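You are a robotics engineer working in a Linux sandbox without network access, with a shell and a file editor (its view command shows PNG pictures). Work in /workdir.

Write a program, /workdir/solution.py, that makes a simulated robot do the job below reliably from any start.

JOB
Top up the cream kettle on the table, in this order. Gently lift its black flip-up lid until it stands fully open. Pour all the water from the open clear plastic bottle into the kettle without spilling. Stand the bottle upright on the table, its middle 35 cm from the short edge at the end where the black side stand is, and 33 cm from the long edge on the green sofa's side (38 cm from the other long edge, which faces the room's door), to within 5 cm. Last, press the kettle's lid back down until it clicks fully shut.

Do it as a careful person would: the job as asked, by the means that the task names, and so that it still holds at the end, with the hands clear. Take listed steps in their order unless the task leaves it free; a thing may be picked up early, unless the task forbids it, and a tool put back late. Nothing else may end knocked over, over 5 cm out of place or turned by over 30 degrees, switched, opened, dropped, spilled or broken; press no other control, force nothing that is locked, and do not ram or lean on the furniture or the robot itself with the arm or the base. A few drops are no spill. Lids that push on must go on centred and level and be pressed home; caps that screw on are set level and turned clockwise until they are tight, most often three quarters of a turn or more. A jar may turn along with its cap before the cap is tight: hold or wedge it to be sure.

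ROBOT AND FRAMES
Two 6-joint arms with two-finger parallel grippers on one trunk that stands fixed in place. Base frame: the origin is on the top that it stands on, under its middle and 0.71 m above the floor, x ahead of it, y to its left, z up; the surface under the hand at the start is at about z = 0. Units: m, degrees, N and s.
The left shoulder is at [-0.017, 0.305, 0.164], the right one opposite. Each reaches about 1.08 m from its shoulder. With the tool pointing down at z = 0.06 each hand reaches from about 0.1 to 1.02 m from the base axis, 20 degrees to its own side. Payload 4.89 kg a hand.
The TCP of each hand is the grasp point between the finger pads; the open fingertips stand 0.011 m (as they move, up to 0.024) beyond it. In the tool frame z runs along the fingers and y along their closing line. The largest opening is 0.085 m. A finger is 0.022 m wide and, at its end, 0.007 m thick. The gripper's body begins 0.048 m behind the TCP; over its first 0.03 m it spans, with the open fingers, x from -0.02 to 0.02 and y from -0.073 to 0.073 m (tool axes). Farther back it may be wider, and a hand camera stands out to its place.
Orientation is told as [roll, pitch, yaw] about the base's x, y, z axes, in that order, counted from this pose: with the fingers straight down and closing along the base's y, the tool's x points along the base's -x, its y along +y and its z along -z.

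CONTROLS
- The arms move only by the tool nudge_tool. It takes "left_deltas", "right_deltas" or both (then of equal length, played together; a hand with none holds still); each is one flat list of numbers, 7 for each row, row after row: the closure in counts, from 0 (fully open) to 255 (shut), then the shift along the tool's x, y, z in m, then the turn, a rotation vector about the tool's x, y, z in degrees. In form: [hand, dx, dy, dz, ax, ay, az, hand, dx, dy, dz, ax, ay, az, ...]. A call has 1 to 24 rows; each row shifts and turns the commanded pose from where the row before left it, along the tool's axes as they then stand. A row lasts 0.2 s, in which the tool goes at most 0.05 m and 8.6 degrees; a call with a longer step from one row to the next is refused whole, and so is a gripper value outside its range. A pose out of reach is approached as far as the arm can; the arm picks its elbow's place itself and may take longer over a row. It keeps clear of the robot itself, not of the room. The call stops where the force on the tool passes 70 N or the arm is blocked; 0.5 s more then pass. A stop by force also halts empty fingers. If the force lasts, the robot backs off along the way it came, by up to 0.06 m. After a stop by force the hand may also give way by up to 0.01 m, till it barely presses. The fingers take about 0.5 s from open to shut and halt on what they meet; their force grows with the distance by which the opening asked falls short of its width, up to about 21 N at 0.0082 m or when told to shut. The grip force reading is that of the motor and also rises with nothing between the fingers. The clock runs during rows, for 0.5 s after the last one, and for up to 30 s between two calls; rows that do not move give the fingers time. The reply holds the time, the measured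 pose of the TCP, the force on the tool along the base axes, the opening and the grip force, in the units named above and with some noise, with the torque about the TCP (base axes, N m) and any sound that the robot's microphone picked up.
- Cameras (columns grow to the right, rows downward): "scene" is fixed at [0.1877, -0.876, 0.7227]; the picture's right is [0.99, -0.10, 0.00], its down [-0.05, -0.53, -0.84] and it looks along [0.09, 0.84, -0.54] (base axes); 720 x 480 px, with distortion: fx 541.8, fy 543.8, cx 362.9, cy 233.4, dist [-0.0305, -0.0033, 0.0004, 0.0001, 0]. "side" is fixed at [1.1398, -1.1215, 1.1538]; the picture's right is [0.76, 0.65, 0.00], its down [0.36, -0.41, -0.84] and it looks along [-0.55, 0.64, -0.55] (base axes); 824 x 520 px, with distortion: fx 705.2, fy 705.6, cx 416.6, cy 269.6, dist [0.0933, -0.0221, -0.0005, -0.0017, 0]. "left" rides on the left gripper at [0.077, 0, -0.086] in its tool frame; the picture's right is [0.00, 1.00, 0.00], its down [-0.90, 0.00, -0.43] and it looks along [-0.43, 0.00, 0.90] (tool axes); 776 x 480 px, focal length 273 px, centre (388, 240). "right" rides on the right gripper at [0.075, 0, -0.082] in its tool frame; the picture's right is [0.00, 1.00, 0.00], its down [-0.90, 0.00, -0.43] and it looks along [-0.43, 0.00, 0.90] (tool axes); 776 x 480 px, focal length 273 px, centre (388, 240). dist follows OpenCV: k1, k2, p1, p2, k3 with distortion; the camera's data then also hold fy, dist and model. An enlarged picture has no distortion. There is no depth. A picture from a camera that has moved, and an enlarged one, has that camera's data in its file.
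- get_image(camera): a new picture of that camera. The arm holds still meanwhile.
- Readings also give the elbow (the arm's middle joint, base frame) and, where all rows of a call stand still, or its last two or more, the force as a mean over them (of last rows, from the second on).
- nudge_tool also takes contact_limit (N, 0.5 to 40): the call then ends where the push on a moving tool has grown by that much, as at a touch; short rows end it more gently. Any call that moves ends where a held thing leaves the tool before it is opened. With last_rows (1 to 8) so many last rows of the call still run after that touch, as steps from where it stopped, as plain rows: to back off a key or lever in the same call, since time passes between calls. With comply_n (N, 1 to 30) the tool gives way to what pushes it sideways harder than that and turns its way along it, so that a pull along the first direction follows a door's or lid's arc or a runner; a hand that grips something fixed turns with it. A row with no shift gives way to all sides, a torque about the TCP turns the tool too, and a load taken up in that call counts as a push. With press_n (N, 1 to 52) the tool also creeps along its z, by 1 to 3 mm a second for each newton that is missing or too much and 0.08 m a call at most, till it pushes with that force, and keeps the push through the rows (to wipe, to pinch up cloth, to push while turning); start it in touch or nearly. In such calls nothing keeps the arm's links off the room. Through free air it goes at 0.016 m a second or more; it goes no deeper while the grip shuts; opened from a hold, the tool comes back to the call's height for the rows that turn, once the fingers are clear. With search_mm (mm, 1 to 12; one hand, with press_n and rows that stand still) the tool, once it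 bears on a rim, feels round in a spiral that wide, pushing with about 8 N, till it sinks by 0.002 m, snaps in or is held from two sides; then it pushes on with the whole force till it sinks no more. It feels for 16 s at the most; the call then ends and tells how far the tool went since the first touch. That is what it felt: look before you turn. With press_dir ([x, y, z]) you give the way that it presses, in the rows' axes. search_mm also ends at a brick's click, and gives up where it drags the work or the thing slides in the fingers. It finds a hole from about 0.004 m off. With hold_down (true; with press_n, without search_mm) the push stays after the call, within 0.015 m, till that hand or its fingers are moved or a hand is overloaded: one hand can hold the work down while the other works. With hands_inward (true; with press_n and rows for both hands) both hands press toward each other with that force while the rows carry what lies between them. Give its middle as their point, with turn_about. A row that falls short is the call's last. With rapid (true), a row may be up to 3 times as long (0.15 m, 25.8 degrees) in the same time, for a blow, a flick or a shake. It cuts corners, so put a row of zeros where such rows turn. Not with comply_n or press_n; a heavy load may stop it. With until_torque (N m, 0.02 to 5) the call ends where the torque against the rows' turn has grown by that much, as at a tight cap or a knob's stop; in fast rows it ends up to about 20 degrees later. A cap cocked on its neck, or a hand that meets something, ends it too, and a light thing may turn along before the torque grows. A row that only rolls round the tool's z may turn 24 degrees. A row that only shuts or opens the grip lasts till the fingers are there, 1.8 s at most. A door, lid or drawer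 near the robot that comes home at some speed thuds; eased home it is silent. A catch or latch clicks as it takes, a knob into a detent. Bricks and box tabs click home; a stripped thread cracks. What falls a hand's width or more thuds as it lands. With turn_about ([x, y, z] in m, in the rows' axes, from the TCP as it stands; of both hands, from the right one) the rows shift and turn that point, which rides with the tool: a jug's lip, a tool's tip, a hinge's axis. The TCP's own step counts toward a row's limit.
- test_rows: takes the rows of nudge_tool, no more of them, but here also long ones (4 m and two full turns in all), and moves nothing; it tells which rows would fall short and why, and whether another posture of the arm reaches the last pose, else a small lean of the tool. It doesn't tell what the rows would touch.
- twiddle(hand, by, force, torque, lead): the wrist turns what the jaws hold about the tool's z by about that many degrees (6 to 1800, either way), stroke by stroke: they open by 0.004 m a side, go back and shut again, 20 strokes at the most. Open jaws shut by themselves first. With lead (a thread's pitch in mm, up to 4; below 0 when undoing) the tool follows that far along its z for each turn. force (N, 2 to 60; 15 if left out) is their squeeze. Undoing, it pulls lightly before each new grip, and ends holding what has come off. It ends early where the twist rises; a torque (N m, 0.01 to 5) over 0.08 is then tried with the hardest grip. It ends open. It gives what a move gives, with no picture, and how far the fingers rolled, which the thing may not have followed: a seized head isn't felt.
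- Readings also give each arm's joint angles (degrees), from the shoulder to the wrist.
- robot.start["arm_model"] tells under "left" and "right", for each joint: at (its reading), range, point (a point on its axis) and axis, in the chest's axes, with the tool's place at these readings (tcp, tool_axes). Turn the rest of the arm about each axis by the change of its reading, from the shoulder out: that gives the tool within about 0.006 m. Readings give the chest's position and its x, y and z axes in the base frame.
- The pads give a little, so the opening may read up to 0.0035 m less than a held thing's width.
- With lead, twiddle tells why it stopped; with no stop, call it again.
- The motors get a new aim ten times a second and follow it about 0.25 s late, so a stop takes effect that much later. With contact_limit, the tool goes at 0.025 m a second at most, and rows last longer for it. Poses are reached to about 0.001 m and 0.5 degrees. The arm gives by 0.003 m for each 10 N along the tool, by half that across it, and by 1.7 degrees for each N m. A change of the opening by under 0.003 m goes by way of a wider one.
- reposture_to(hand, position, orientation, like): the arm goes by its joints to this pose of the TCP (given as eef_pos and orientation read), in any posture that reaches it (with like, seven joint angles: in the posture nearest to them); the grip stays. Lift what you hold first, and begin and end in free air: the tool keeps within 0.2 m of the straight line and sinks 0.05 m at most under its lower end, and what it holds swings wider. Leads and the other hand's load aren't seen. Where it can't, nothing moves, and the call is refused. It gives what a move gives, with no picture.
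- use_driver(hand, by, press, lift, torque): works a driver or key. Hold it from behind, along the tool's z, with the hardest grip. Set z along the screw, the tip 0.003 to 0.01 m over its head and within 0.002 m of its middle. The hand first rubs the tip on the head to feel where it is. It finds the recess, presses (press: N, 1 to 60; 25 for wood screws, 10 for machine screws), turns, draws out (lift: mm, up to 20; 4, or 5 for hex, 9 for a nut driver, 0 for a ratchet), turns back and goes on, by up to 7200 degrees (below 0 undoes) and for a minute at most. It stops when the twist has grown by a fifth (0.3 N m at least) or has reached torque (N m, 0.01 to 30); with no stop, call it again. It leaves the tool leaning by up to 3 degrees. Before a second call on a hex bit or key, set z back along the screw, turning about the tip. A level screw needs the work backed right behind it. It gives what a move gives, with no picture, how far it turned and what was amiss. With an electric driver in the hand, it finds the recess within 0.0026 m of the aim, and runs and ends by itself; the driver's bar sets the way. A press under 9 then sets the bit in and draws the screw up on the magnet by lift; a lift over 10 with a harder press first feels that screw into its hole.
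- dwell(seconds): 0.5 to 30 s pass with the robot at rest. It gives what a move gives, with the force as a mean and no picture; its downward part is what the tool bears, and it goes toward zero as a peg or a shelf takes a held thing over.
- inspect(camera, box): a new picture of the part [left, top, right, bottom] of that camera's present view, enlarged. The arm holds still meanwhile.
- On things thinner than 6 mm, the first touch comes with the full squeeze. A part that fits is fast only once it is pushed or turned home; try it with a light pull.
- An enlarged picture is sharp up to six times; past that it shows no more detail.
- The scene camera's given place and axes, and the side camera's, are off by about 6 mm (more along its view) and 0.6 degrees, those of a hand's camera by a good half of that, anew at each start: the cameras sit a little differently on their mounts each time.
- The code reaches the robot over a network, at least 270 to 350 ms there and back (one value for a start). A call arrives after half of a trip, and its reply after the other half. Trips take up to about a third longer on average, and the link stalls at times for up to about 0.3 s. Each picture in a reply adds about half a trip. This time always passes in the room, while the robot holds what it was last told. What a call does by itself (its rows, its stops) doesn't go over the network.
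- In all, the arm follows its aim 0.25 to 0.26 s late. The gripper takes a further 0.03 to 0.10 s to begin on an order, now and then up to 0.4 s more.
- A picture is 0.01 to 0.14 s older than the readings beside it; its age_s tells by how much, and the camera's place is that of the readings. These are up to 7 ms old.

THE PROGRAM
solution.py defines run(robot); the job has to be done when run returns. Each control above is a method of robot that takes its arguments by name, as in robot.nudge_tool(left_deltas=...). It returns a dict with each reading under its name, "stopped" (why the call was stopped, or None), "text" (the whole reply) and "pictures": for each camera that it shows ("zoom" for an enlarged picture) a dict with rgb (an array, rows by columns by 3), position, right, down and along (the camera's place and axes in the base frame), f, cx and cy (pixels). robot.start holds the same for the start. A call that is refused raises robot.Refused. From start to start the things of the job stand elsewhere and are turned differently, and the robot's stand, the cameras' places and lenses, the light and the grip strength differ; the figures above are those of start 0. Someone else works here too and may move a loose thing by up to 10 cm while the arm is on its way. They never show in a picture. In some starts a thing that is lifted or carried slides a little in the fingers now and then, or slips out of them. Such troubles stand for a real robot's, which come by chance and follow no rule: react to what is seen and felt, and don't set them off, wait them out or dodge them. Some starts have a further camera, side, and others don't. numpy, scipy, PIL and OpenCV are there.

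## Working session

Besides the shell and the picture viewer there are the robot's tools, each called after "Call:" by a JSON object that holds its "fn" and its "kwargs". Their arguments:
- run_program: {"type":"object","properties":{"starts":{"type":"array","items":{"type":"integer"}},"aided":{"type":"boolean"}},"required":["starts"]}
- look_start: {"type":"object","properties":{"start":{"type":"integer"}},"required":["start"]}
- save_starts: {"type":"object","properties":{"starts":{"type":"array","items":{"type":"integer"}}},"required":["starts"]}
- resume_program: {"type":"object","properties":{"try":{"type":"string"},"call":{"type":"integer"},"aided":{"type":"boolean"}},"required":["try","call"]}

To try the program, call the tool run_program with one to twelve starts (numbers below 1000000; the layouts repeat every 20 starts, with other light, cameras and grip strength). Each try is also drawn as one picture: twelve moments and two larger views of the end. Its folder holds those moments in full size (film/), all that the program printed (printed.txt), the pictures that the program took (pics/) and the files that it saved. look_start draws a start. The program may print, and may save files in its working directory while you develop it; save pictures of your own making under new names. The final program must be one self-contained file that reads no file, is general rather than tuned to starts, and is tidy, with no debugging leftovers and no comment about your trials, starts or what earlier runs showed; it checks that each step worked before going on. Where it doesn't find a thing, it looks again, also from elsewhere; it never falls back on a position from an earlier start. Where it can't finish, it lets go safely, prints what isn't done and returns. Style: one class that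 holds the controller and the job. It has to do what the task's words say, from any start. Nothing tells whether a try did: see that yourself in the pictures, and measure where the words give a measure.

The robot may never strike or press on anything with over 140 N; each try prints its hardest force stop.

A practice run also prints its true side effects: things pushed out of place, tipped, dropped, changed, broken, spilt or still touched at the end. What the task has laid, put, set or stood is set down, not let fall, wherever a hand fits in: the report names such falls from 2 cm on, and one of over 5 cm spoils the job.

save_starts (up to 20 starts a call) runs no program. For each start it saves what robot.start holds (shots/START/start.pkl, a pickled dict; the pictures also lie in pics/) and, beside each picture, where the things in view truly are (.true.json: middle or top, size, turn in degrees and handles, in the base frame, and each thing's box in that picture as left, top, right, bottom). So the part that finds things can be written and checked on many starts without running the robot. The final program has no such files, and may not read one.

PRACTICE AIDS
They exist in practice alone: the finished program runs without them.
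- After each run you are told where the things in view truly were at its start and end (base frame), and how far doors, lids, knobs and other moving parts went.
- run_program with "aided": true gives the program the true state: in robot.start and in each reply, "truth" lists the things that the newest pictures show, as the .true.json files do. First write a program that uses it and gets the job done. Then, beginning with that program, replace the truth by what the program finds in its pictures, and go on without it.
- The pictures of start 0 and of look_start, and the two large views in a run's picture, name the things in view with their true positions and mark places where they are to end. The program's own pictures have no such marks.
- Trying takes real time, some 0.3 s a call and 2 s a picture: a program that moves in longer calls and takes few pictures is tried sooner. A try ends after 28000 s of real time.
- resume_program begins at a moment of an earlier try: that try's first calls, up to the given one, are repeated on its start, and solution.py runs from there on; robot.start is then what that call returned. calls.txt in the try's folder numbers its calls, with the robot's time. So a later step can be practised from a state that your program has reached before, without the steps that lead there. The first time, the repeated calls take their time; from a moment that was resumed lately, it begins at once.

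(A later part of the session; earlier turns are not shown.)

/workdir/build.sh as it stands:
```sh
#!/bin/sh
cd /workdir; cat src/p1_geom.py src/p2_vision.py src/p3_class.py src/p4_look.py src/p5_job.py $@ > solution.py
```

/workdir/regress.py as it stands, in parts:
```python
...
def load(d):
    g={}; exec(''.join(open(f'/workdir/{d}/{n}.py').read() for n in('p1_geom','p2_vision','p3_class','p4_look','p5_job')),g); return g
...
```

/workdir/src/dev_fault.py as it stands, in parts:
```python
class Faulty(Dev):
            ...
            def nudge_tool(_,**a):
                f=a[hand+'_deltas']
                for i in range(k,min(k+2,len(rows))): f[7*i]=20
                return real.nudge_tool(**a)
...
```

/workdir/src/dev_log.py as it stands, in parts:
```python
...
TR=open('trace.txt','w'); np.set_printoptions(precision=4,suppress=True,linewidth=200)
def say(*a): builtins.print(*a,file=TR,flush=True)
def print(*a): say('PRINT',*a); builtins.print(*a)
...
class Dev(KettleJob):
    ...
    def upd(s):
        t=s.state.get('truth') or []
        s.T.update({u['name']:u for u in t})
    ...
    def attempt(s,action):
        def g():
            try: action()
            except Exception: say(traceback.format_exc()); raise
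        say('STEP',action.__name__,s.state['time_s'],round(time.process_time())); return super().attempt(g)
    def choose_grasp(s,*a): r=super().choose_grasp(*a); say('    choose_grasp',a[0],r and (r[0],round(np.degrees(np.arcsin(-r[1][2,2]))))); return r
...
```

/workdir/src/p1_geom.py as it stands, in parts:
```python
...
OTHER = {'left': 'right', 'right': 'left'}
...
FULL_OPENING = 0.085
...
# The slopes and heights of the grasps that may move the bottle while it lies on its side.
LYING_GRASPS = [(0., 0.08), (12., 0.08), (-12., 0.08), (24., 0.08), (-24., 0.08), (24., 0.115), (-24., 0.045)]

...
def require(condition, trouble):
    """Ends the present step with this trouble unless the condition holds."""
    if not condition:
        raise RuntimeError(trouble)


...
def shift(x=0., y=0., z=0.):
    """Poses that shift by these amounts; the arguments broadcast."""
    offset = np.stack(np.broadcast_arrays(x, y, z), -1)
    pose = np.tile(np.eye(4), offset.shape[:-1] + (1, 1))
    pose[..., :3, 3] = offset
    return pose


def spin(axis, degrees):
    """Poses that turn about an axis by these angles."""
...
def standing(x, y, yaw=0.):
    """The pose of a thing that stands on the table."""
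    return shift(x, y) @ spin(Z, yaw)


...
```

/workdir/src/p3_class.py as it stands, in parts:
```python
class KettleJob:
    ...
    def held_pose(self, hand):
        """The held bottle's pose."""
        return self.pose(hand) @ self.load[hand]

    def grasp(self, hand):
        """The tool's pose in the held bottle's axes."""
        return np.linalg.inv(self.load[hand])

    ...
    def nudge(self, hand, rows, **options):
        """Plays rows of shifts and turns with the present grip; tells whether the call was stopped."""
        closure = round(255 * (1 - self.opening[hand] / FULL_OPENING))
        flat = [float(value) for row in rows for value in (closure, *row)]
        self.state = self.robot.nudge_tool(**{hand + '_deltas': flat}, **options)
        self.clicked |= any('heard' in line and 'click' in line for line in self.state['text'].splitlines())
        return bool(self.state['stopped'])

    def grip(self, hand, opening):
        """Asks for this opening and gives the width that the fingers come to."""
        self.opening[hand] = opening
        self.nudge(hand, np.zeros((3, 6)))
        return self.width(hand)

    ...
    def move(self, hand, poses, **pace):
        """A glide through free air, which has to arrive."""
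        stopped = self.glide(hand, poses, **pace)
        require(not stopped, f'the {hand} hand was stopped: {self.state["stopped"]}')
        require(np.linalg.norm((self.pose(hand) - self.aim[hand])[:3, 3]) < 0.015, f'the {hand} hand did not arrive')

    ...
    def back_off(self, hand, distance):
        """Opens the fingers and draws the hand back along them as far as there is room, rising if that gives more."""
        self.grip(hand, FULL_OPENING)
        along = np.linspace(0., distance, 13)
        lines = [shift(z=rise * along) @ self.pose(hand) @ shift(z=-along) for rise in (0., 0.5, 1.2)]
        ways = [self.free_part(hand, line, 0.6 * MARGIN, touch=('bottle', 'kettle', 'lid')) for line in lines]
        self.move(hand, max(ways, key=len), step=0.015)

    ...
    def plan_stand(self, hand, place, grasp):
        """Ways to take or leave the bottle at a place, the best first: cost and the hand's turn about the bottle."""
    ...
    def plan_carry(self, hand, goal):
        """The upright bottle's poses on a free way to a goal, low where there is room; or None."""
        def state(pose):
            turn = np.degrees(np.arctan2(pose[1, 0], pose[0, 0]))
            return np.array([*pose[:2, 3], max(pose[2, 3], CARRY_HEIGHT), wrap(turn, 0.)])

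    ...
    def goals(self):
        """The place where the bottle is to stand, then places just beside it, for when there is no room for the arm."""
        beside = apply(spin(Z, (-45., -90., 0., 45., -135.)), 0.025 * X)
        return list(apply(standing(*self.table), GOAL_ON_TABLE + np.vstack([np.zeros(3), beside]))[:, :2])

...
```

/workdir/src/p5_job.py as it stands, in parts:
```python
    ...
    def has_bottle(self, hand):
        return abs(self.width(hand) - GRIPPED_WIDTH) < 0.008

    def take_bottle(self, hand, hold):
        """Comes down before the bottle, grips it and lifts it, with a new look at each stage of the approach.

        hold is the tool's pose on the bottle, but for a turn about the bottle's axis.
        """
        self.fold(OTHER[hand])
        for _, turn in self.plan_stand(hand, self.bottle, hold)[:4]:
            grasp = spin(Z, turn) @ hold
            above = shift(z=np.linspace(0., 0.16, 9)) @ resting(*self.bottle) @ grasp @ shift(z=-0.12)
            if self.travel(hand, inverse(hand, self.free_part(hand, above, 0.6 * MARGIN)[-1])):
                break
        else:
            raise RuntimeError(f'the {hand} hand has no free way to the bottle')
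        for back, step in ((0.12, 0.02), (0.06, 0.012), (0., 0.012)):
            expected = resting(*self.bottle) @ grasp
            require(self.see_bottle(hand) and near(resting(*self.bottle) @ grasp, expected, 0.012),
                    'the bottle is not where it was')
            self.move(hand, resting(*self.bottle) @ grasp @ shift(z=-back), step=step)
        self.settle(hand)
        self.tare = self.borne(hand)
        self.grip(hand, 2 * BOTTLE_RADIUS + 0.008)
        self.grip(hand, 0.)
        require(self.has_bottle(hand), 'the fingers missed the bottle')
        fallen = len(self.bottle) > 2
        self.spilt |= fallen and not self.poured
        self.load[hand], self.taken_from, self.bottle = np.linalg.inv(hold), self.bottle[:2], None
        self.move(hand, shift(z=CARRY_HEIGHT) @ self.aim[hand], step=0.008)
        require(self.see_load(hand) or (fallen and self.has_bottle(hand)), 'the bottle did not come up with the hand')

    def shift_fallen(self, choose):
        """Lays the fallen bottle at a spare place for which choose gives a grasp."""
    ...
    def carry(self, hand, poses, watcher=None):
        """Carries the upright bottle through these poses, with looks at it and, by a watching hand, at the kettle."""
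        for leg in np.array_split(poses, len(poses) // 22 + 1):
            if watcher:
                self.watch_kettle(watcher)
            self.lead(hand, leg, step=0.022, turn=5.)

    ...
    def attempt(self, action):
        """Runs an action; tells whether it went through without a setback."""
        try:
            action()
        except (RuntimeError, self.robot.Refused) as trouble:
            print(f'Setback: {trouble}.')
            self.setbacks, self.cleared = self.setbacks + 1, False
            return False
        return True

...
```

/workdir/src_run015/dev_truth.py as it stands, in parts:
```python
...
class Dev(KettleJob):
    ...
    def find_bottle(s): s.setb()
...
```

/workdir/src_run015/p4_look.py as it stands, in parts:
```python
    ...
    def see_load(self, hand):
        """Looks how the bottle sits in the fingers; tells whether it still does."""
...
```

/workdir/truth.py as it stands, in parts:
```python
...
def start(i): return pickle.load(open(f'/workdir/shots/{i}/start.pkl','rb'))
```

```bash
cd /workdir; python - <<'E'
def sub(f,a,b):
    s=open(f).read(); assert s.count(a)==1,(f,a,s.count(a)); open(f,'w').write(s.replace(a,b))
g='src/p1_geom.py'; c='src/p3_class.py'; j='src/p5_job.py'
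sub(g,"(24., 0.115), (-24., 0.045)]","(24., 0.115), (-24., 0.045),\n                (-40., 0.022), (-55., 0.02)]")
sub(c,"""        self.state = self.robot.nudge_tool(**{hand + '_deltas': flat}, **options)
""","""        try:
            self.state = self.robot.nudge_tool(**{hand + '_deltas': flat}, **options)
        except Exception:  # the arm may have moved all the same, so the readings are taken anew
            self.state = self.robot.dwell(seconds=0.5)
            raise
""")
sub(j,"except (RuntimeError, self.robot.Refused) as trouble:","except Exception as trouble:")
sub(j,'''"""Runs an action; tells whether it went through without a setback."""''','''"""Runs an action; tells whether it went through. Whatever ends it early counts as a setback."""''')
E
cat > src/dev_holds.py <<'E'

class Holds(Dev):
    done=False
    def take_bottle(s,hand,hold):
        say('TAKE',hand,hold[:3,2],hold[:3,0],hold[2,3]); super().take_bottle(hand,hold)
    def stand_bottle(s,hand,places):
        if s.poured and not s.done:
            s.done=True; rng=np.random.default_rng(int(s.kettle[2]*10)%1000)
            pose=next(standing(*p,t) for p in [np.array([.55,-.25]),np.array([.55,-.35]),np.array([.5,-.3]),np.array([.45,-.35])] for _,t in s.plan_stand(hand,p,s.grasp(hand))[:1])
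            s.carry(hand,s.plan_carry(hand,pose)); P=s.held_pose(hand); G=s.grasp(hand); low=shift(z=.012-P[2,3])@P; s.move(hand,low@G,step=.01)
            s.move(hand,low@shift(x=.032)@spin(Y,np.linspace(0,28,5))@shift(x=-.032)@G,step=.01,turn=3.); s.grip(hand,FULL_OPENING); s.bottle=P[:2,3]; s.load[hand]=None; s.back_off(hand,.1); s.find_bottle()
            Gl=globals(); old=Gl['LYING_GRASPS'],Gl['bottle_grasp']; todo=[(r,h) for h in old[0] for r in(0,180)]; todo=[todo[i] for i in rng.permutation(len(todo))]; n=0
            for roll,h in todo:
                if n>=6 or len(s.bottle)<3: break
                if not any(s.plan_stand(k,s.bottle,old[1](*h,roll)) for k in OTHER): continue
                Gl['LYING_GRASPS']=[h]; Gl['bottle_grasp']=lambda *a: old[1](*a[:2],roll) if len(a)==3 else old[1](*a); n+=1
                ok=s.attempt(lambda:s.shift_fallen(lambda p: rng.random()<.15 and s.choose_grasp([p]))); s.upd(); print('HOLD',roll,h,ok,s.bottle,s.T['water bottle']['centre'])
                Gl['LYING_GRASPS'],Gl['bottle_grasp']=old
                if not ok: s.attempt(s.recover); s.setbacks=0
            return
        super().stand_bottle(hand,places)
def run(robot):
    j=Holds(robot)
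    try: j.run()
    except Exception: traceback.print_exc(file=TR); builtins.print(traceback.format_exc()[-300:])
    say('END',j.state['time_s'],round(time.process_time()),'goal',j.table is not None and j.goals()[0]); pickle.dump(j.log,open('log.pkl','wb'))
E
./build.sh src/dev_log.py src/dev_holds.py; cd /tmp && python -c "import sys; sys.path.insert(0,'/workdir'); import solution"; cd /workdir
```

```text
(no output)
```

Call:
{"fn": "run_program", "kwargs": {"starts": [0,2,10,11,12,14], "aided": true}}

```text
start 0: the program ran to its end; ended at 701 s after 266 calls; force stops 0; side effects: none; picture: runs/018_start0/film.png
truly, at the start (base frame, m): kettle lid middle [0.173, 0.017, 0.199], turned to -0.0 degrees (shut 0.0, open 82.0); water bottle middle [0.421, -0.324, 0.107], turned -52.0 degrees; kettle middle [0.188, -0.006, 0.098], turned -58.0 degrees
truly, at the end (base frame, m): kettle lid middle [0.173, 0.016, 0.199], turned to -0.0 degrees (shut 0.0, open 82.0); water bottle middle [0.251, -0.399, 0.107], turned -45.0 degrees; kettle middle [0.188, -0.007, 0.098], turned -57.0 degrees
truly, parts that move: kettle lid turns from 0 (shut) to 82 (open) degrees: -0 at the start, -0 to 82 on the way, -0 at the end; kettle switch turns from 0 (shut) to 14 (open) degrees: -0 at the start, -0 to -0 on the way, 0 at the end
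HOLD 0 (24.0, 0.08) True [  0.4988  -0.098  180.375 ] [0.473, -0.099, 0.031]
HOLD 0 (-24.0, 0.08) True [  0.4199   0.0001 135.    ] [0.4, 0.018, 0.031]
HOLD 0 (-55.0, 0.02) True [  0.4177  -0.0005 135.625 ] [0.398, 0.018, 0.031]
HOLD 180 (-24.0, 0.08) True [  0.5009   0.0013 135.25  ] [0.483, 0.019, 0.031]
HOLD 180 (24.0, 0.115) True [  0.5013  -0.0005 135.375 ] [0.483, 0.019, 0.031]
HOLD 180 (-12.0, 0.08) True [  0.5018  -0.0008 135.25  ] [0.483, 0.019, 0.031]
Done: the water is in the kettle, the bottle stands at its place and the lid is shut.

start 2: the program ran to its end; ended at 342 s after 132 calls; force stops 0; side effects: none; picture: runs/018_start2/film.png
truly, at the start (base frame, m): kettle lid middle [0.118, 0.125, 0.199], turned to -0.0 degrees (shut 0.0, open 82.0); water bottle middle [0.383, -0.026, 0.107], turned -95.0 degrees; kettle middle [0.143, 0.136, 0.098], turned 23.0 degrees; table top [0.148, 0.22, 0.0], turned 90.0 degrees
truly, at the end (base frame, m): kettle lid middle [0.118, 0.126, 0.199], turned to -0.0 degrees (shut 0.0, open 82.0); water bottle middle [0.253, -0.19, 0.107], turned -128.0 degrees; kettle middle [0.144, 0.136, 0.098], turned 23.0 degrees; table top [0.148, 0.22, 0.0], turned 90.0 degrees
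truly, parts that move: kettle lid turns from 0 (shut) to 82 (open) degrees: -0 at the start, -0 to 82 on the way, -0 at the end; kettle switch turns from 0 (shut) to 14 (open) degrees: 0 at the start, 0 to 0 on the way, 0 at the end
Setback: the bottle has slipped.
Done: the water is in the kettle, the bottle stands at its place and the lid is shut.

start 10: the program ran to its end; ended at 661 s after 258 calls; force stops 0; side effects: none; picture: runs/018_start10/film.png
truly, at the start (base frame, m): kettle lid middle [0.224, 0.05, 0.199], turned to -0.0 degrees (shut 0.0, open 82.0); water bottle middle [0.475, -0.174, 0.107], turned -88.0 degrees; kettle middle [0.24, 0.073, 0.098], turned 55.0 degrees; table top [0.148, 0.07, 0.0], turned 90.0 degrees; kettle switch middle [0.333, 0.036, 0.022], turned to -0.0 degrees (shut 0.0, open 14.0)
truly, at the end (base frame, m): kettle lid middle [0.225, 0.051, 0.199], turned to -0.0 degrees (shut 0.0, open 82.0); water bottle middle [0.252, -0.342, 0.107], turned 12.0 degrees; kettle middle [0.242, 0.073, 0.098], turned 53.0 degrees
truly, parts that move: kettle lid turns from 0 (shut) to 82 (open) degrees: -0 at the start, -0 to 82 on the way, -0 at the end; kettle switch turns from 0 (shut) to 14 (open) degrees: -0 at the start, -0 to -0 on the way, 0 at the end
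HOLD 0 (-40.0, 0.022) True [  0.3381  -0.1984 180.375 ] [0.312, -0.199, 0.031]
HOLD 0 (12.0, 0.08) True [  0.4198  -0.0983 180.    ] [0.395, -0.099, 0.031]
HOLD 180 (-24.0, 0.045) True [  0.5007  -0.0997 224.625 ] [0.48, -0.119, 0.031]
HOLD 180 (24.0, 0.115) True [  0.4997  -0.0015 225.    ] [0.48, -0.02, 0.031]
HOLD 0 (-55.0, 0.02) True [  0.4168  -0.2014 225.    ] [0.398, -0.221, 0.031]
HOLD 180 (-12.0, 0.08) True [  0.5023  -0.2033 270.    ] [0.501, -0.231, 0.031]
Done: the water is in the kettle, the bottle stands at its place and the lid is shut.

start 11: the program ran to its end; ended at 701 s after 268 calls; force stops 0; side effects: none; picture: runs/018_start11/film.png
truly, at the start (base frame, m): kettle lid middle [0.204, 0.031, 0.199], turned to -0.0 degrees (shut 0.0, open 82.0); water bottle middle [0.499, -0.125, 0.107], turned 99.0 degrees; kettle middle [0.229, 0.018, 0.098], turned -26.0 degrees
truly, at the end (base frame, m): kettle lid middle [0.205, 0.031, 0.199], turned to -0.0 degrees (shut 0.0, open 82.0); water bottle middle [0.25, -0.346, 0.107], turned -167.0 degrees; kettle middle [0.23, 0.018, 0.098], turned -26.0 degrees
truly, parts that move: kettle lid turns from 0 (shut) to 82 (open) degrees: -0 at the start, -0 to 82 on the way, -0 at the end; kettle switch turns from 0 (shut) to 14 (open) degrees: -0 at the start, -0 to -0 on the way, 0 at the end
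HOLD 0 (-40.0, 0.022) True [  0.4179  -0.1995 224.75  ] [0.4, -0.218, 0.031]
HOLD 180 (12.0, 0.08) True [  0.4985  -0.1002 224.375 ] [0.481, -0.119, 0.031]
HOLD 180 (24.0, 0.08) True [  0.4985  -0.1004 270.    ] [0.499, -0.127, 0.031]
HOLD 180 (-24.0, 0.045) True [  0.4195  -0.1003 269.375 ] [0.42, -0.126, 0.031]
HOLD 0 (24.0, 0.08) True [ 0.5004 -0.0976 90.    ] [0.501, -0.071, 0.031]
Setback: there is no free way to lay the bottle elsewhere.
HOLD 0 (-24.0, 0.045) False [ 0.5001 -0.0984 90.3487] [0.499, -0.069, 0.031]
Done: the water is in the kettle, the bottle stands at its place and the lid is shut.

start 12: the program ran to its end; ended at 708 s after 277 calls; force stops 0; side effects: none; picture: runs/018_start12/film.png
truly, at the start (base frame, m): kettle lid middle [0.255, 0.259, 0.199], turned to -0.0 degrees (shut 0.0, open 82.0); water bottle middle [0.506, -0.598, 0.107], turned -138.0 degrees; kettle middle [0.262, 0.232, 0.098], turned -74.0 degrees; table top [0.148, -0.08, 0.0], turned 90.0 degrees
truly, at the end (base frame, m): kettle lid middle [0.255, 0.259, 0.199], turned to -0.0 degrees (shut 0.0, open 82.0); water bottle middle [0.255, -0.504, 0.107], turned 47.0 degrees; kettle middle [0.263, 0.232, 0.098], turned -74.0 degrees; table top [0.148, -0.08, 0.0], turned 90.0 degrees
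truly, parts that move: kettle lid turns from 0 (shut) to 82 (open) degrees: -0 at the start, -0 to 82 on the way, -0 at the end; kettle switch turns from 0 (shut) to 14 (open) degrees: 0 at the start, 0 to 0 on the way, 0 at the end
HOLD 0 (-24.0, 0.045) True [  0.4211  -0.0996 180.    ] [0.394, -0.1, 0.031]
HOLD 180 (24.0, 0.115) True [  0.418   -0.1013 180.    ] [0.392, -0.101, 0.031]
HOLD 180 (-24.0, 0.045) True [  0.4255  -0.2002 360.    ] [0.451, -0.2, 0.031]
HOLD 0 (-24.0, 0.08) True [ 0.4185 -0.1012 45.25  ] [0.437, -0.082, 0.031]
HOLD 0 (-40.0, 0.022) True [ 0.4224 -0.1003  0.    ] [0.45, -0.1, 0.031]
Setback: the bottle is not seen where it was laid.
HOLD 180 (12.0, 0.08) False [ 0.3904 -0.2296 44.905 ] [0.439, -0.182, 0.031]
Done: the water is in the kettle, the bottle stands at its place and the lid is shut.

start 14: the program ran to its end; ended at 677 s after 261 calls; force stops 0; side effects: none; picture: runs/018_start14/film.png
truly, at the start (base frame, m): kettle lid middle [0.44, 0.066, 0.199], turned to -0.0 degrees (shut 0.0, open 82.0); water bottle middle [0.519, -0.288, 0.107], turned 170.0 degrees; kettle middle [0.437, 0.094, 0.098], turned 97.0 degrees; table top [0.149, -0.03, 0.0], turned 90.0 degrees; kettle switch middle [0.53, 0.13, 0.022], turned to 0.0 degrees (shut 0.0, open 14.0)
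truly, at the end (base frame, m): kettle lid middle [0.439, 0.067, 0.199], turned to -0.0 degrees (shut 0.0, open 82.0); water bottle middle [0.252, -0.449, 0.107], turned -77.0 degrees; kettle middle [0.437, 0.095, 0.098], turned 96.0 degrees; table top [0.149, -0.03, 0.0], turned 90.0 degrees
truly, parts that move: kettle lid turns from 0 (shut) to 82 (open) degrees: -0 at the start, -0 to 82 on the way, -0 at the end; kettle switch turns from 0 (shut) to 14 (open) degrees: 0 at the start, 0 to 0 on the way, 0 at the end
HOLD 0 (-55.0, 0.02) True [  0.4164  -0.1974 134.75  ] [0.398, -0.177, 0.031]
HOLD 0 (-24.0, 0.08) True [ 0.3393 -0.2994 45.    ] [0.359, -0.28, 0.031]
HOLD 180 (-24.0, 0.08) True [ 0.4199 -0.1979 89.375 ] [0.419, -0.171, 0.031]
HOLD 0 (0.0, 0.08) True [  0.3415  -0.301  314.375 ] [0.359, -0.321, 0.031]
HOLD 180 (-40.0, 0.022) True [  0.3416  -0.2009 315.375 ] [0.363, -0.221, 0.031]
HOLD 180 (-12.0, 0.08) True [  0.3404  -0.3014 269.625 ] [0.34, -0.328, 0.031]
Done: the water is in the kettle, the bottle stands at its place and the lid is shut.
```

```bash
cd /workdir; grep -n -B32 -A45 -m1 "PRINT Setback" runs/018_start2/trace.txt | grep -v "File \|~~~\|choose_grasp" | cut -c1-230; grep -n -B32 -m1 "PRINT Setback" runs/018_start12/trace.txt | grep "fit_load\|fit_fallen"; grep -A30 "TAKE" runs/018_start12/trace.txt | grep "fit_load\|TAKE"
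```

```text
108-    fit_load [-79.7  -0.   23.7] 12.3 0.47
109-  202.5 r 23  [0.1551, -0.02, 0.2257] [0.6, -0.8, 0.7] 0.0606 lid 81.8 k [0.144, 0.136, 0.098] b [0.146, 0.003, 0.232] 67 
110-  207.9 r 23  [0.1577, -0.0269, 0.1997] [-0.7, -0.8, -1.0] 0.0601 lid 81.8 k [0.144, 0.136, 0.098] b [0.154, -0.026, 0.225] 1 
111-    weight 0.22
112-    find_route 33
113-  213.5 l 12  [0.2486, 0.2655, 0.6609] [0.3, -0.1, -0.5] 0.0852 lid 81.8 k [0.144, 0.136, 0.098] b [0.154, -0.025, 0.225] 1 
114-    find_route 50
115-  pic 25 right see_load
116-    fit_load [-79.6  -0.   23.1] 12.5 0.46
117-  218.3 r 10  [0.2873, -0.1009, 0.1725] [-0.3, 0.1, -0.3] 0.0423 lid 81.8 k [0.144, 0.136, 0.098] b [0.285, -0.1, 0.107] 1 
118-  pic 26 right see_load
119-    fit_load [-97.2  -0.   19.6] 8.8 0.11
120-Traceback (most recent call last):
122-    try: action()
125-    self.stand_bottle(hand, [*self.goals(), *self.spare_places(), self.taken_from])
128-    s.carry(hand,s.plan_carry(hand,pose)); P=s.held_pose(hand); G=s.grasp(hand); low=shift(z=.012-P[2,3])@P; s.move(hand,low@G,step=.01)
131-    self.lead(hand, leg, step=0.022, turn=5.)
134-    require(self.see_load(hand), 'the bottle has slipped')
137-    raise RuntimeError(trouble)
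138-RuntimeError: the bottle has slipped
139-
140:PRINT Setback: the bottle has slipped.
141-STEP recover 218.3 60
142-  pic 27 right see_load
143-    fit_load [-95.5  -0.   23.4] 10.8 0.11
144-  222.5 r 22 stopped in row 4 (right hand): the force on the tool changed by as much as was asked; the commanded pose now lies on the row's line, as far along as t [0.2873, -0.1008, 0.1726] [0.4, -0.5, 1.1] 0.0423 lid 81.8 k [
145-  224.1 r 3  [0.2866, -0.1, 0.1726] [-0.7, -0.3, 0.0] 0.0703 lid 81.8 k [0.144, 0.136, 0.098] b [0.285, -0.101, 0.107] 0 
146-  225.7 r 3  [0.2866, -0.1, 0.1726] [0.4, -0.4, -0.3] 0.085 lid 81.8 k [0.144, 0.136, 0.098] b [0.285, -0.101, 0.107] 0 
147-  229.0 r 12  [0.3948, -0.1456, 0.1967] [0.0, 0.7, -0.3] 0.085 lid 81.8 k [0.144, 0.136, 0.098] b [0.285, -0.101, 0.107] 0 
148-  pic 28 right sight_kettle
149-    fit_kettle [ 0.116   0.1246 20.625  82.    ] 0.36
150-  pic 29 right see_bottle
151-    fit_bottle [ 0.2857 -0.1009] 0.41
152-STEP place_bottle 229.0 63
161-TAKE right [ 0.9781  0.     -0.2079] [0.2079 0.     0.9781] 0.08062373507245328
162-    find_route 18
163-  236.7 r 6  [0.4071, -0.0996, 0.2653] [-0.4, 0.4, -0.3] 0.085 lid 81.8 k [0.144, 0.136, 0.098] b [0.285, -0.101, 0.107] 0 
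164-  pic 30 right see_bottle
165-    fit_bottle [ 0.2852 -0.1006] 0.44
166-  240.6 r 11  [0.4051, -0.1009, 0.1065] [-0.1, 0.3, 0.4] 0.085 lid 81.8 k [0.144, 0.136, 0.098] b [0.285, -0.101, 0.107] 0 
167-  pic 31 right see_bottle
168-    fit_bottle [ 0.2851 -0.1007] 0.45
169-  243.8 r 8  [0.3464, -0.1014, 0.0925] [-0.2, -0.8, 0.0] 0.085 lid 81.8 k [0.144, 0.136, 0.098] b [0.285, -0.101, 0.107] 0 
170-  pic 32 right see_bottle
171-    fit_bottle [ 0.285  -0.1012] 0.52
172-  247.2 r 8  [0.2884, -0.1012, 0.081] [0.1, 1.3, -0.7] 0.085 lid 81.8 k [0.144, 0.136, 0.098] b [0.285, -0.101, 0.107] 0 
173-  248.8 r 4  [0.2883, -0.1009, 0.0812] [0.1, -0.4, 1.0] 0.085 lid 81.8 k [0.144, 0.136, 0.098] b [0.285, -0.101, 0.107] 0 
174-  252.8 r 3  [0.2883, -0.1008, 0.0811] [-0.3, -0.3, -1.1] 0.0724 lid 81.8 k [0.144, 0.136, 0.098] b [0.285, -0.101, 0.107] 0 
175-  254.5 r 3  [0.2884, -0.1008, 0.0811] [-0.6, -0.3, 0.0] 0.0604 lid 81.8 k [0.144, 0.136, 0.098] b [0.284, -0.101, 0.107] 0 
176-  256.9 r 8  [0.2873, -0.1015, 0.1152] [-0.3, -0.5, -0.2] 0.0604 lid 81.8 k [0.144, 0.136, 0.098] b [0.283, -0.101, 0.141] 1 
177-  pic 33 right see_load
178-    fit_load [-79.   -0.   23.2] 12.6 0.46
179-    find_route 11
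180-  pic 34 right see_load
181-    fit_load [-79.   -0.   23.2] 12.6 0.47
182-  261.7 r 8  [0.2534, -0.1922, 0.117] [-0.1, -0.3, -0.5] 0.0604 lid 81.8 k [0.144, 0.136, 0.098] b [0.249, -0.192, 0.142] 1 
183-  pic 35 right see_load
184-    fit_load [-79.5  -0.   23.5] 12.6 0.48
185-  265.2 r 7  [0.2546, -0.1911, 0.0971] [-0.3, 0.6, 0.2] 0.0604 lid 81.8 k [0.144, 0.136, 0.098] b [0.25, -0.191, 0.122] 1 
371-    fit_load [116.2   0.   39.6] 167.9 0.18
382-    fit_fallen [  0.4329  -0.1884 224.25  ] 0.25
TAKE right [ 0.9135  0.     -0.4067] [0.4067 0.     0.9135] 0.0812202099292274
    fit_load [-74.5  -0.   37.9] 24.1 0.48
    fit_load [-74.2  -0.   38.8] 24.6 0.49
TAKE right [0.9135 0.     0.4067] [-0.4067  0.      0.9135] 0.043779790070772595
    fit_load [-39.5  -0.  -19. ] -27.1 0.22
TAKE left [ 0.9135  0.     -0.4067] [-0.4067 -0.     -0.9135] 0.11622020992922741
    fit_load [105.    0.   51.9] 155.4 0.17
TAKE left [0.9135 0.     0.4067] [ 0.4067 -0.     -0.9135] 0.043779790070772595
    fit_load [ 34.4   0.  -11.1] -154.5 0.26
TAKE left [0.9135 0.     0.4067] [-0.4067  0.      0.9135] 0.0787797900707726
    fit_load [-73.8  -0.  -30.3] -26.0 0.44
TAKE left [0.766  0.     0.6428] [-0.6428  0.      0.766 ] 0.02007163717094038
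    fit_load [-13.5  -0.  -10.4] -41.6 0.18
TAKE left [ 0.9781  0.     -0.2079] [-0.2079 -0.     -0.9781] 0.08062373507245328
    fit_load [116.2   0.   39.6] 167.9 0.18
TAKE right [ 0.9781  0.     -0.2079] [0.2079 0.     0.9781] 0.08062373507245328
    fit_load [-80.1  -0.   28.9] 14.4 0.31
    fit_load [-80.   -0.   26.3] 13.6 0.43
```

```bash
cd /workdir; python - <<'E'
def sub(f,a,b):
    s=open(f).read(); assert s.count(a)==1,(f,a,s.count(a)); open(f,'w').write(s.replace(a,b))
j='src/p5_job.py'
sub(j,"require(self.see_load(hand) or (fallen and self.has_bottle(hand)), 'the bottle did not come up with the hand')","require(self.has_bottle(hand) if fallen else self.see_load(hand), 'the bottle did not come up with the hand')")
E
./build.sh; awk 'length>120' solution.py; python -m pyflakes solution.py 2>&1 | head; wc solution.py; grep -n "#" solution.py | cut -c1-170; diff <(cat src_run015/p1_geom.py src_run015/p2_vision.py src_run015/p3_class.py src_run015/p4_look.py src_run015/p5_job.py) solution.py
```

```text
python3.13: No module named pyflakes
 1424  9189 75357 solution.py
16:# The right arm; the left one is its mirror image.
24:JOINT_WEIGHT = np.array([1.0, 1.0, 0.8, 0.5, 0.4, 0.25])  # how much room a degree of each joint sweeps
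25:FOLDED = np.array([-15., 48., 33., 90.])  # the second to fifth joints of an arm that is out of the way
28:GRIPPER_ROW = 395  # from this row down, a hand's camera shows its own gripper
30:MARGIN = 0.02  # the gap that the arms keep on their way
31:SHOULDER_GAP = 0.007  # the gap that a shoulder keeps as it swings
32:SHOULDER_SQUEEZE = -0.008  # the same where it is hemmed in: the cylinders round the things are that generous
34:# The kettle: origin at the middle of its foot, x toward its handle.
39:# How the hand may lean on the knob with the lid shut and open, the handiest first.
41:# Cylinders to keep clear of, as two ends and a radius: body, spout, handle and switch; lid and knob.
50:# The bottle: origin at the middle of its foot.
54:# The slopes and heights of the grasps that may move the bottle while it lies on its side.
58:# The table: origin at the corner between the sofa's side and the side stand's end.
61:# The side stand beyond the table's one end, and the small things at its other.
63:# The robot's mast between the arms.
67:# A pour: the bottle's tilt, its lip's distance before the kettle's middle, and the lip's height.
70:DRY_TILT, LAST_TILT = 55, 122  # no water runs before the one, and none is left at the other
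72:# The share of a thing's outline that pictures have to bear out for it to count as seen.
82:# ---- Poses
171:# ---- The arms
362:# ---- Matching outlines to pictures
431:# The outlines: the open fingers in the tool's axes, the things in their own.
635:        # For each hand: the opening and the pose last asked for, its camera's offset, and the held bottle's pose in it.
640:        # Where the things were last seen: place and turn of the table and the kettle, place of the bottle unless held.
643:        # How far the job has come.
649:    # ---- Readings and moves
686:        except Exception:  # the arm may have moved all the same, so the readings are taken anew
722:    # ---- Keeping clear
840:    # ---- Choosing how to reach
893:        if fallen and place is self.bottle:  # it may have rolled right up to something
981:    # ---- Looking
1105:    # ---- The lid
1168:    # ---- The bottle
1351:    # ---- The job
31c31,32
< SHOULDER_GAP, SHOULDER_SQUEEZE = 0.007, -0.008  # the same for a shoulder, and at a pinch, within the cylinders' slack
---
> SHOULDER_GAP = 0.007  # the gap that a shoulder keeps as it swings
> SHOULDER_SQUEEZE = -0.008  # the same where it is hemmed in: the cylinders round the things are that generous
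52a54,56
> # The slopes and heights of the grasps that may move the bottle while it lies on its side.
> LYING_GRASPS = [(0., 0.08), (12., 0.08), (-12., 0.08), (24., 0.08), (-24., 0.08), (24., 0.115), (-24., 0.045),
>                 (-40., 0.022), (-55., 0.02)]
108a113,119
> def resting_place(pose):
>     """The place, as resting takes it, of a bottle that is let go at this pose."""
>     if pose[2, 2] > 0.5:
>         return pose[:2, 3]
>     return np.append(apply(pose, GRASP_HEIGHT * Z)[:2], np.degrees(np.arctan2(pose[1, 2], pose[0, 2])))
> 
> 
149,151c160,162
< def bottle_grasp(slope):
<     """The tool on the bottle in the bottle's axes: pointing along x and this much down, camera on top."""
<     return shift(z=GRASP_HEIGHT) @ spin(Y, 90. + slope) @ spin(Z, 180.) @ shift(z=-0.003)
---
> def bottle_grasp(slope, height=GRASP_HEIGHT, roll=0.):
>     """The tool on the bottle in the bottle's axes: pointing along x and this much down; unrolled, camera on top."""
>     return shift(z=height) @ spin(Y, 90. + slope) @ spin(Z, 180. + roll) @ shift(z=-0.003)
673c684,688
<         self.state = self.robot.nudge_tool(**{hand + '_deltas': flat}, **options)
---
>         try:
>             self.state = self.robot.nudge_tool(**{hand + '_deltas': flat}, **options)
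>         except Exception:  # the arm may have moved all the same, so the readings are taken anew
>             self.state = self.robot.dwell(seconds=0.5)
>             raise
736a752
>         A row also gets -1 if the shoulder can't swing there without coming nearer to a thing than shoulder.
876a893,894
>         if fallen and place is self.bottle:  # it may have rolled right up to something
>             gaps = empty
942c960
<         """The best hand and slope that serve at all these places, and for pouring if its costs are given; or None."""
---
>         """The best hand and hold that serve at all these places, and for pouring if its costs are given; or None."""
950c968
<         return min(ways)[1:] if ways else None
---
>         return next(((hand, bottle_grasp(slope)) for _, hand, slope in sorted(ways)), None)
1155,1156c1173,1177
<     def take_bottle(self, hand, slope):
<         """Comes down before the bottle, grips it and lifts it, with a new look at each stage of the approach."""
---
>     def take_bottle(self, hand, hold):
>         """Comes down before the bottle, grips it and lifts it, with a new look at each stage of the approach.
> 
>         hold is the tool's pose on the bottle, but for a turn about the bottle's axis.
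>         """
1158,1159c1179,1180
<         for _, turn in self.plan_stand(hand, self.bottle, bottle_grasp(slope))[:4]:
<             grasp = spin(Z, turn) @ bottle_grasp(slope)
---
>         for _, turn in self.plan_stand(hand, self.bottle, hold)[:4]:
>             grasp = spin(Z, turn) @ hold
1175,1176c1196,1198
<         self.spilt |= len(self.bottle) > 2 and not self.poured
<         self.load[hand], self.taken_from, self.bottle = np.linalg.inv(bottle_grasp(slope)), self.bottle[:2], None
---
>         fallen = len(self.bottle) > 2
>         self.spilt |= fallen and not self.poured
>         self.load[hand], self.taken_from, self.bottle = np.linalg.inv(hold), self.bottle[:2], None
1178c1200,1222
<         require(self.see_load(hand), 'the bottle did not come up with the hand')
---
>         require(self.has_bottle(hand) if fallen else self.see_load(hand), 'the bottle did not come up with the hand')
> 
>     def shift_fallen(self, choose):
>         """Lays the fallen bottle at a spare place for which choose gives a grasp."""
>         places = [np.append(spot, heading) for spot in self.spare_places()[:6] for heading in range(0, 360, 45)]
>         for roll, hand, (slope, height) in product((0., 180.), OTHER, LYING_GRASPS):
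>             hold = bottle_grasp(slope, height, roll)
>             if self.plan_stand(hand, self.bottle, hold):
>                 poses = [resting(*place) @ hold for place in places
>                          if self.plan_stand(hand, place, hold) and choose(place)]
>                 if poses:
>                     break
>         else:
>             raise RuntimeError('neither hand can reach the bottle where it lies')
>         try:
>             self.take_bottle(hand, hold)
>             postures = inverse(hand, shift(z=CARRY_HEIGHT) @ np.array(poses))
>             require(self.travel(hand, postures[np.argsort(self.effort(hand, postures))]),
>                     'there is no free way to lay the bottle elsewhere')
>         finally:
>             if self.load[hand] is not None:
>                 self.release(hand)
>         require(self.see_bottle(hand, 0.05), 'the bottle is not seen where it was laid')
1181c1225
<         """Takes the bottle with the hand and slope that choose gives for its place; gives that hand.
---
>         """Takes the bottle with the hand and hold that choose gives for its place; gives that hand.
1186,1190c1230,1236
<             places = [spot for spot in self.spare_places() if choose(spot) and self.choose_grasp([self.bottle, spot])]
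<             require(places, 'neither hand can take the bottle where it has to go')
<             hand, slope = self.choose_grasp([self.bottle, places[0]])
<             self.take_bottle(hand, slope)
<             self.stand_bottle(hand, places)
---
>             places = [spot for spot in self.spare_places() if self.choose_grasp([self.bottle, spot]) and choose(spot)]
>             if places:
>                 hand, hold = self.choose_grasp([self.bottle, places[0]])
>                 self.take_bottle(hand, hold)
>                 self.stand_bottle(hand, places)
>             elif len(self.bottle) > 2:
>                 self.shift_fallen(choose)
1192,1194c1238,1240
<         require(way, 'neither hand can take the bottle')
<         hand, slope = way
<         self.take_bottle(hand, slope)
---
>         require(way, 'neither hand can take the bottle where it has to go')
>         hand, hold = way
>         self.take_bottle(hand, hold)
1242c1288
<         self.bottle, self.load[hand] = self.held_pose(hand)[:2, 3], None
---
>         self.bottle, self.load[hand] = resting_place(self.held_pose(hand)), None
1350c1396
<         """Runs an action; tells whether it went through without a setback."""
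---
>         """Runs an action; tells whether it went through. Whatever ends it early counts as a setback."""
1353c1399
<         except (RuntimeError, self.robot.Refused) as trouble:
---
>         except Exception as trouble:
```

```bash
cd /workdir; python - <<'E'
def sub(f,a,b):
    s=open(f).read(); assert s.count(a)==1,(f,a,s.count(a)); open(f,'w').write(s.replace(a,b))
sub('src/p3_class.py',"A row also gets -1 if the shoulder can't swing there without coming nearer to a thing than shoulder.","shoulder is the gap that the shoulder has to keep in swinging to a row; where it can't, that is out of reach.")
E
./build.sh; awk 'length>120' solution.py; rm -rf src_run019; cp -r src src_run019
(OMP_NUM_THREADS=1 timeout 570 python fake_var.py "range(2000,2020)" > fake0.txt 2>&1 &  OMP_NUM_THREADS=1 timeout 570 python fake_var.py "range(2020,2040)" far > fake1.txt 2>&1; wait); cat fake0.txt fake1.txt
```

```text
2000 L0 q1 -45 r rows 682 gap 15 31s ok 0 
2001 L1 q1 -33 r rows 640 gap 20 14s ok 0 
2002 L2 q1 31 r rows 648 gap 12 12s ok 0 
2003 L3 q1 -6 r rows 578 gap 13 11s ok 0 
2004 L4 q1 -21 r rows 660 gap 14 14s ok 0 
2005 L5 q1 2 r rows 643 gap 21 10s ok 0 
2006 L6 q1 -32 r rows 759 gap 16 49s ok 1 ['Setback: neither hand can take the bottle where it has to go.']
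2007 L7 q1 -36 r rows 657 gap 8 24s ok 1 ['Setback: neither hand can take the bottle where it has to go.']
2008 L8 q1 -7 r rows 646 gap 21 27s ok 0 
2009 L9 q1 -11 r rows 655 gap 19 26s ok 0 
2010 L10 q1 -17 r rows 634 gap 20 12s ok 0 
2011 L11 q1 26 r rows 669 gap 21 27s ok 0 
2012 L12 q1 -10 r rows 718 gap 17 12s ok 0 
2013 L13 q1 -13 r rows 656 gap 21 17s ok 0 
2014 L14 q1 2 r rows 649 gap 17 12s ok 0 
2015 L15 q1 -1 l rows 651 gap 21 22s ok 0 
2016 L16 q1 -41 r rows 630 gap 21 16s ok 0 
2017 L17 q1 14 r rows 667 gap 21 47s ok 0 
2018 L18 q1 10 r rows 615 gap 21 13s ok 0 
2019 L19 q1 -54 r rows 646 gap 20 12s ok 0 
2020 L0 q1 -34 r rows 655 gap 15 31s ok 0 
2021 L1 q1 -46 r rows 643 gap 20 14s ok 0 
2022 L2 q1 -30 r rows 669 gap 18 9s ok 0 
2023 L3 q1 -60  rows 82 gap 4 5s Not done: open the lid; pour the water; stand the bottle at  9 ['Setback: neither hand has a free way to the lid.']
2024 L4 q1 -37 r rows 654 gap 15 14s ok 0 
2025 L5 q1 -38 r rows 642 gap 21 11s ok 0 
2026 L6 q1 -36 r rows 745 gap 13 43s ok 1 ['Setback: neither hand can take the bottle where it has to go.']
2027 L7 q1 -36 l rows 654 gap 6 13s ok 1 ['Setback: neither hand has a free way to the lid.']
2028 L8 q1 -34 r rows 642 gap 21 22s ok 0 
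2029 L9 q1 -44 r rows 656 gap 21 28s ok 0 
2030 L10 q1 -55 r rows 637 gap 18 11s ok 0 
2031 L11 q1 -33 r rows 680 gap 21 34s ok 0 
2032 L12 q1 -60 r rows 719 gap 17 12s ok 0 
2033 L13 q1 -39 r rows 665 gap 21 20s ok 0 
2034 L14 q1 -49 r rows 656 gap 16 11s ok 0 
2035 L15 q1 -36 l rows 711 gap 17 24s ok 1 ['Setback: neither hand has a free way to the lid.']
2036 L16 q1 -31 r rows 619 gap 21 16s ok 0 
2037 L17 q1 -44 r rows 669 gap 21 28s ok 0 
2038 L18 q1 -32 r rows 620 gap 20 14s ok 0 
2039 L19 q1 -37 r rows 637 gap 19 11s ok 0 
```

```bash
cd /workdir; python - <<'E'
import pickle,numpy as np,glob,re
D=pickle.load(open('starts.pkl','rb'))
for i in range(20): print(i,[(n,round(s['right_joint angles'][0]),tuple(np.round(s['right_eef_pos'][:2],2).tolist())) for n,s in D[i]])
E
```

```text
0 [(0, -25, (0.37, -0.42)), (40, -40, (0.44, -0.56)), (60, -26, (0.37, -0.42))]
1 [(1, -26, (0.37, -0.42)), (41, -13, (0.33, -0.34)), (61, -29, (0.39, -0.45))]
2 [(2, 35, (0.39, -0.03)), (42, 35, (0.39, -0.03)), (62, 30, (0.47, -0.02))]
3 [(3, 0, (0.51, -0.28)), (43, 0, (0.51, -0.28)), (103, 0, (0.51, -0.28)), (123, 1, (0.27, -0.28)), (143, 0, (0.51, -0.28)), (163, 0, (0.51, -0.28)), (183, 0, (0.51, -0.28))]
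4 [(4, 12, (0.43, -0.21)), (44, -1, (0.48, -0.29)), (64, 7, (0.41, -0.24))]
5 [(5, -24, (0.29, -0.38)), (45, -21, (0.3, -0.37)), (65, -30, (0.35, -0.44))]
6 [(6, -20, (0.3, -0.37)), (46, -22, (0.38, -0.41)), (66, -7, (0.24, -0.31)), (106, -22, (0.3, -0.37)), (126, -13, (0.33, -0.34)), (146, -14, (0.32, -0.35)), (166, -13, (0.33, -0.34)), (186, -8, (0.23, -0.31)), (206, -11, (0.23, -0.31))]
7 [(7, -9, (0.23, -0.31)), (27, -6, (0.24, -0.3)), (47, -4, (0.25, -0.3)), (107, -15, (0.32, -0.35)), (127, -3, (0.25, -0.3)), (147, -13, (0.33, -0.35)), (167, -15, (0.22, -0.32)), (187, -16, (0.32, -0.35))]
8 [(8, -38, (0.32, -0.46)), (28, -23, (0.29, -0.37)), (48, -32, (0.27, -0.39))]
9 [(9, -4, (0.36, -0.31)), (29, -7, (0.35, -0.32)), (49, -25, (0.37, -0.42)), (69, -32, (0.47, -0.52))]
10 [(10, 15, (0.33, -0.21)), (30, 5, (0.4, -0.25)), (50, -2, (0.48, -0.3)), (70, -9, (0.44, -0.34))]
11 [(11, -3, (0.37, -0.3)), (31, -1, (0.37, -0.29)), (51, 13, (0.32, -0.22))]
12 [(12, 0, (0.51, -0.28)), (32, 1, (0.38, -0.28)), (52, 1, (0.38, -0.28))]
13 [(13, 0, (0.51, -0.28)), (33, 0, (0.51, -0.28)), (53, 1, (0.38, -0.28))]
14 [(14, -3, (0.36, -0.3)), (34, 17, (0.33, -0.2)), (54, -5, (0.36, -0.31))]
15 [(15, -24, (0.29, -0.38)), (35, -15, (0.22, -0.32)), (55, -26, (0.28, -0.38)), (115, -15, (0.22, -0.32)), (135, -31, (0.27, -0.39)), (155, -25, (0.29, -0.38)), (175, -22, (0.3, -0.37))]
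16 [(16, -18, (0.31, -0.36)), (36, -34, (0.26, -0.39)), (56, -40, (0.44, -0.57))]
17 [(17, 0, (0.38, -0.28)), (37, -4, (0.36, -0.31)), (57, -6, (0.35, -0.32))]
18 [(18, -12, (0.43, -0.36)), (38, -5, (0.36, -0.31)), (58, -6, (0.35, -0.32))]
19 [(19, -47, (0.38, -0.57)), (59, -35, (0.34, -0.45))]
```

Call:
{"fn": "save_starts", "kwargs": {"starts": [5003,5023,5043,5063,5083,5103,5123,5143,5163,5183,5203,5223,5243,5263,5283,5303,5323,5343,5363,5383]}}

```text
shots/5003: start.pkl, pics/000_scene.true.json, pics/000_right.true.json, pics/000_left.true.json, pics/000_side.true.json
shots/5023: start.pkl, pics/000_scene.true.json, pics/000_right.true.json, pics/000_left.true.json, pics/000_side.true.json
shots/5043: start.pkl, pics/000_scene.true.json, pics/000_right.true.json, pics/000_left.true.json, pics/000_side.true.json
shots/5063: start.pkl, pics/000_scene.true.json, pics/000_right.true.json, pics/000_left.true.json, pics/000_side.true.json
shots/5083: start.pkl, pics/000_scene.true.json, pics/000_right.true.json, pics/000_left.true.json, pics/000_side.true.json
shots/5103: start.pkl, pics/000_scene.true.json, pics/000_right.true.json, pics/000_left.true.json, pics/000_side.true.json
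shots/5123: start.pkl, pics/000_scene.true.json, pics/000_right.true.json, pics/000_left.true.json, pics/000_side.true.json
shots/5143: start.pkl, pics/000_scene.true.json, pics/000_right.true.json, pics/000_left.true.json, pics/000_side.true.json
shots/5163: start.pkl, pics/000_scene.true.json, pics/000_right.true.json, pics/000_left.true.json, pics/000_side.true.json
shots/5183: start.pkl, pics/000_scene.true.json, pics/000_right.true.json, pics/000_left.true.json, pics/000_side.true.json
shots/5203: start.pkl, pics/000_scene.true.json, pics/000_right.true.json, pics/000_left.true.json, pics/000_side.true.json
shots/5223: start.pkl, pics/000_scene.true.json, pics/000_right.true.json, pics/000_left.true.json, pics/000_side.true.json
shots/5243: start.pkl, pics/000_scene.true.json, pics/000_right.true.json, pics/000_left.true.json, pics/000_side.true.json
shots/5263: start.pkl, pics/000_scene.true.json, pics/000_right.true.json, pics/000_left.true.json, pics/000_side.true.json
shots/5283: start.pkl, pics/000_scene.true.json, pics/000_right.true.json, pics/000_left.true.json, pics/000_side.true.json
shots/5303: start.pkl, pics/000_scene.true.json, pics/000_right.true.json, pics/000_left.true.json, pics/000_side.true.json
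shots/5323: start.pkl, pics/000_scene.true.json, pics/000_right.true.json, pics/000_left.true.json, pics/000_side.true.json
shots/5343: start.pkl, pics/000_scene.true.json, pics/000_right.true.json, pics/000_left.true.json, pics/000_side.true.json
shots/5363: start.pkl, pics/000_scene.true.json, pics/000_right.true.json, pics/000_left.true.json, pics/000_side.true.json
shots/5383: start.pkl, pics/000_scene.true.json, pics/000_right.true.json, pics/000_left.true.json, pics/000_side.true.json
```

```bash
cd /workdir; python - <<'E'
import pickle,numpy as np
for n in range(5003,5384,20):
    s=pickle.load(open(f'shots/{n}/start.pkl','rb')); print(n,round(s['right_joint angles'][0]),np.round(s['right_eef_pos'],2),round(s['left_joint angles'][0]),np.round(s['left_eef_pos'],2),list(s['pictures']))
E
```

```text
5003 1 [ 0.27 -0.28  0.56] 43 [ 0.38 -0.06  0.5 ] ['scene', 'right', 'left', 'side']
5023 0 [ 0.51 -0.28  0.43] 40 [ 0.39 -0.03  0.47] ['scene', 'right', 'left', 'side']
5043 0 [ 0.51 -0.28  0.43] 43 [ 0.38 -0.06  0.48] ['scene', 'right', 'left', 'side']
5063 -1 [ 0.26 -0.29  0.66] 42 [ 0.38 -0.06  0.5 ] ['scene', 'right', 'left', 'side']
5083 0 [ 0.51 -0.28  0.43] 39 [ 0.39 -0.02  0.52] ['scene', 'right', 'left', 'side']
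5103 0 [ 0.51 -0.28  0.43] 36 [ 0.47 -0.05  0.45] ['scene', 'right', 'left', 'side']
5123 0 [ 0.26 -0.29  0.48] 41 [ 0.39 -0.05  0.47] ['scene', 'right', 'left', 'side']
5143 0 [ 0.51 -0.28  0.43] 39 [ 0.39 -0.02  0.5 ] ['scene', 'right', 'left', 'side']
5163 0 [ 0.51 -0.28  0.43] 42 [ 0.38 -0.06  0.54] ['scene', 'right', 'left', 'side']
5183 2 [ 0.27 -0.28  0.52] 38 [ 0.47 -0.07  0.45] ['scene', 'right', 'left', 'side']
5203 0 [ 0.51 -0.28  0.43] 35 [ 0.47 -0.04  0.45] ['scene', 'right', 'left', 'side']
5223 0 [ 0.51 -0.28  0.43] 43 [ 0.38 -0.07  0.5 ] ['scene', 'right', 'left', 'side']
5243 0 [ 0.51 -0.28  0.43] 44 [ 0.38 -0.07  0.45] ['scene', 'right', 'left', 'side']
5263 0 [ 0.51 -0.28  0.43] 38 [ 0.47 -0.07  0.47] ['scene', 'right', 'left', 'side']
5283 0 [ 0.51 -0.28  0.43] 44 [ 0.38 -0.07  0.5 ] ['scene', 'right', 'left', 'side']
5303 0 [ 0.51 -0.28  0.43] 42 [ 0.39 -0.05  0.52] ['scene', 'right', 'left', 'side']
5323 0 [ 0.51 -0.28  0.43] 33 [ 0.47 -0.01  0.45] ['scene', 'right', 'left', 'side']
5343 0 [ 0.51 -0.28  0.43] 38 [ 0.39 -0.01  0.52] ['scene', 'right', 'left', 'side']
5363 0 [ 0.51 -0.28  0.43] 44 [ 0.38 -0.08  0.45] ['scene', 'right', 'left', 'side']
5383 0 [ 0.26 -0.28  0.56] 37 [ 0.47 -0.05  0.45] ['scene', 'right', 'left', 'side']
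```

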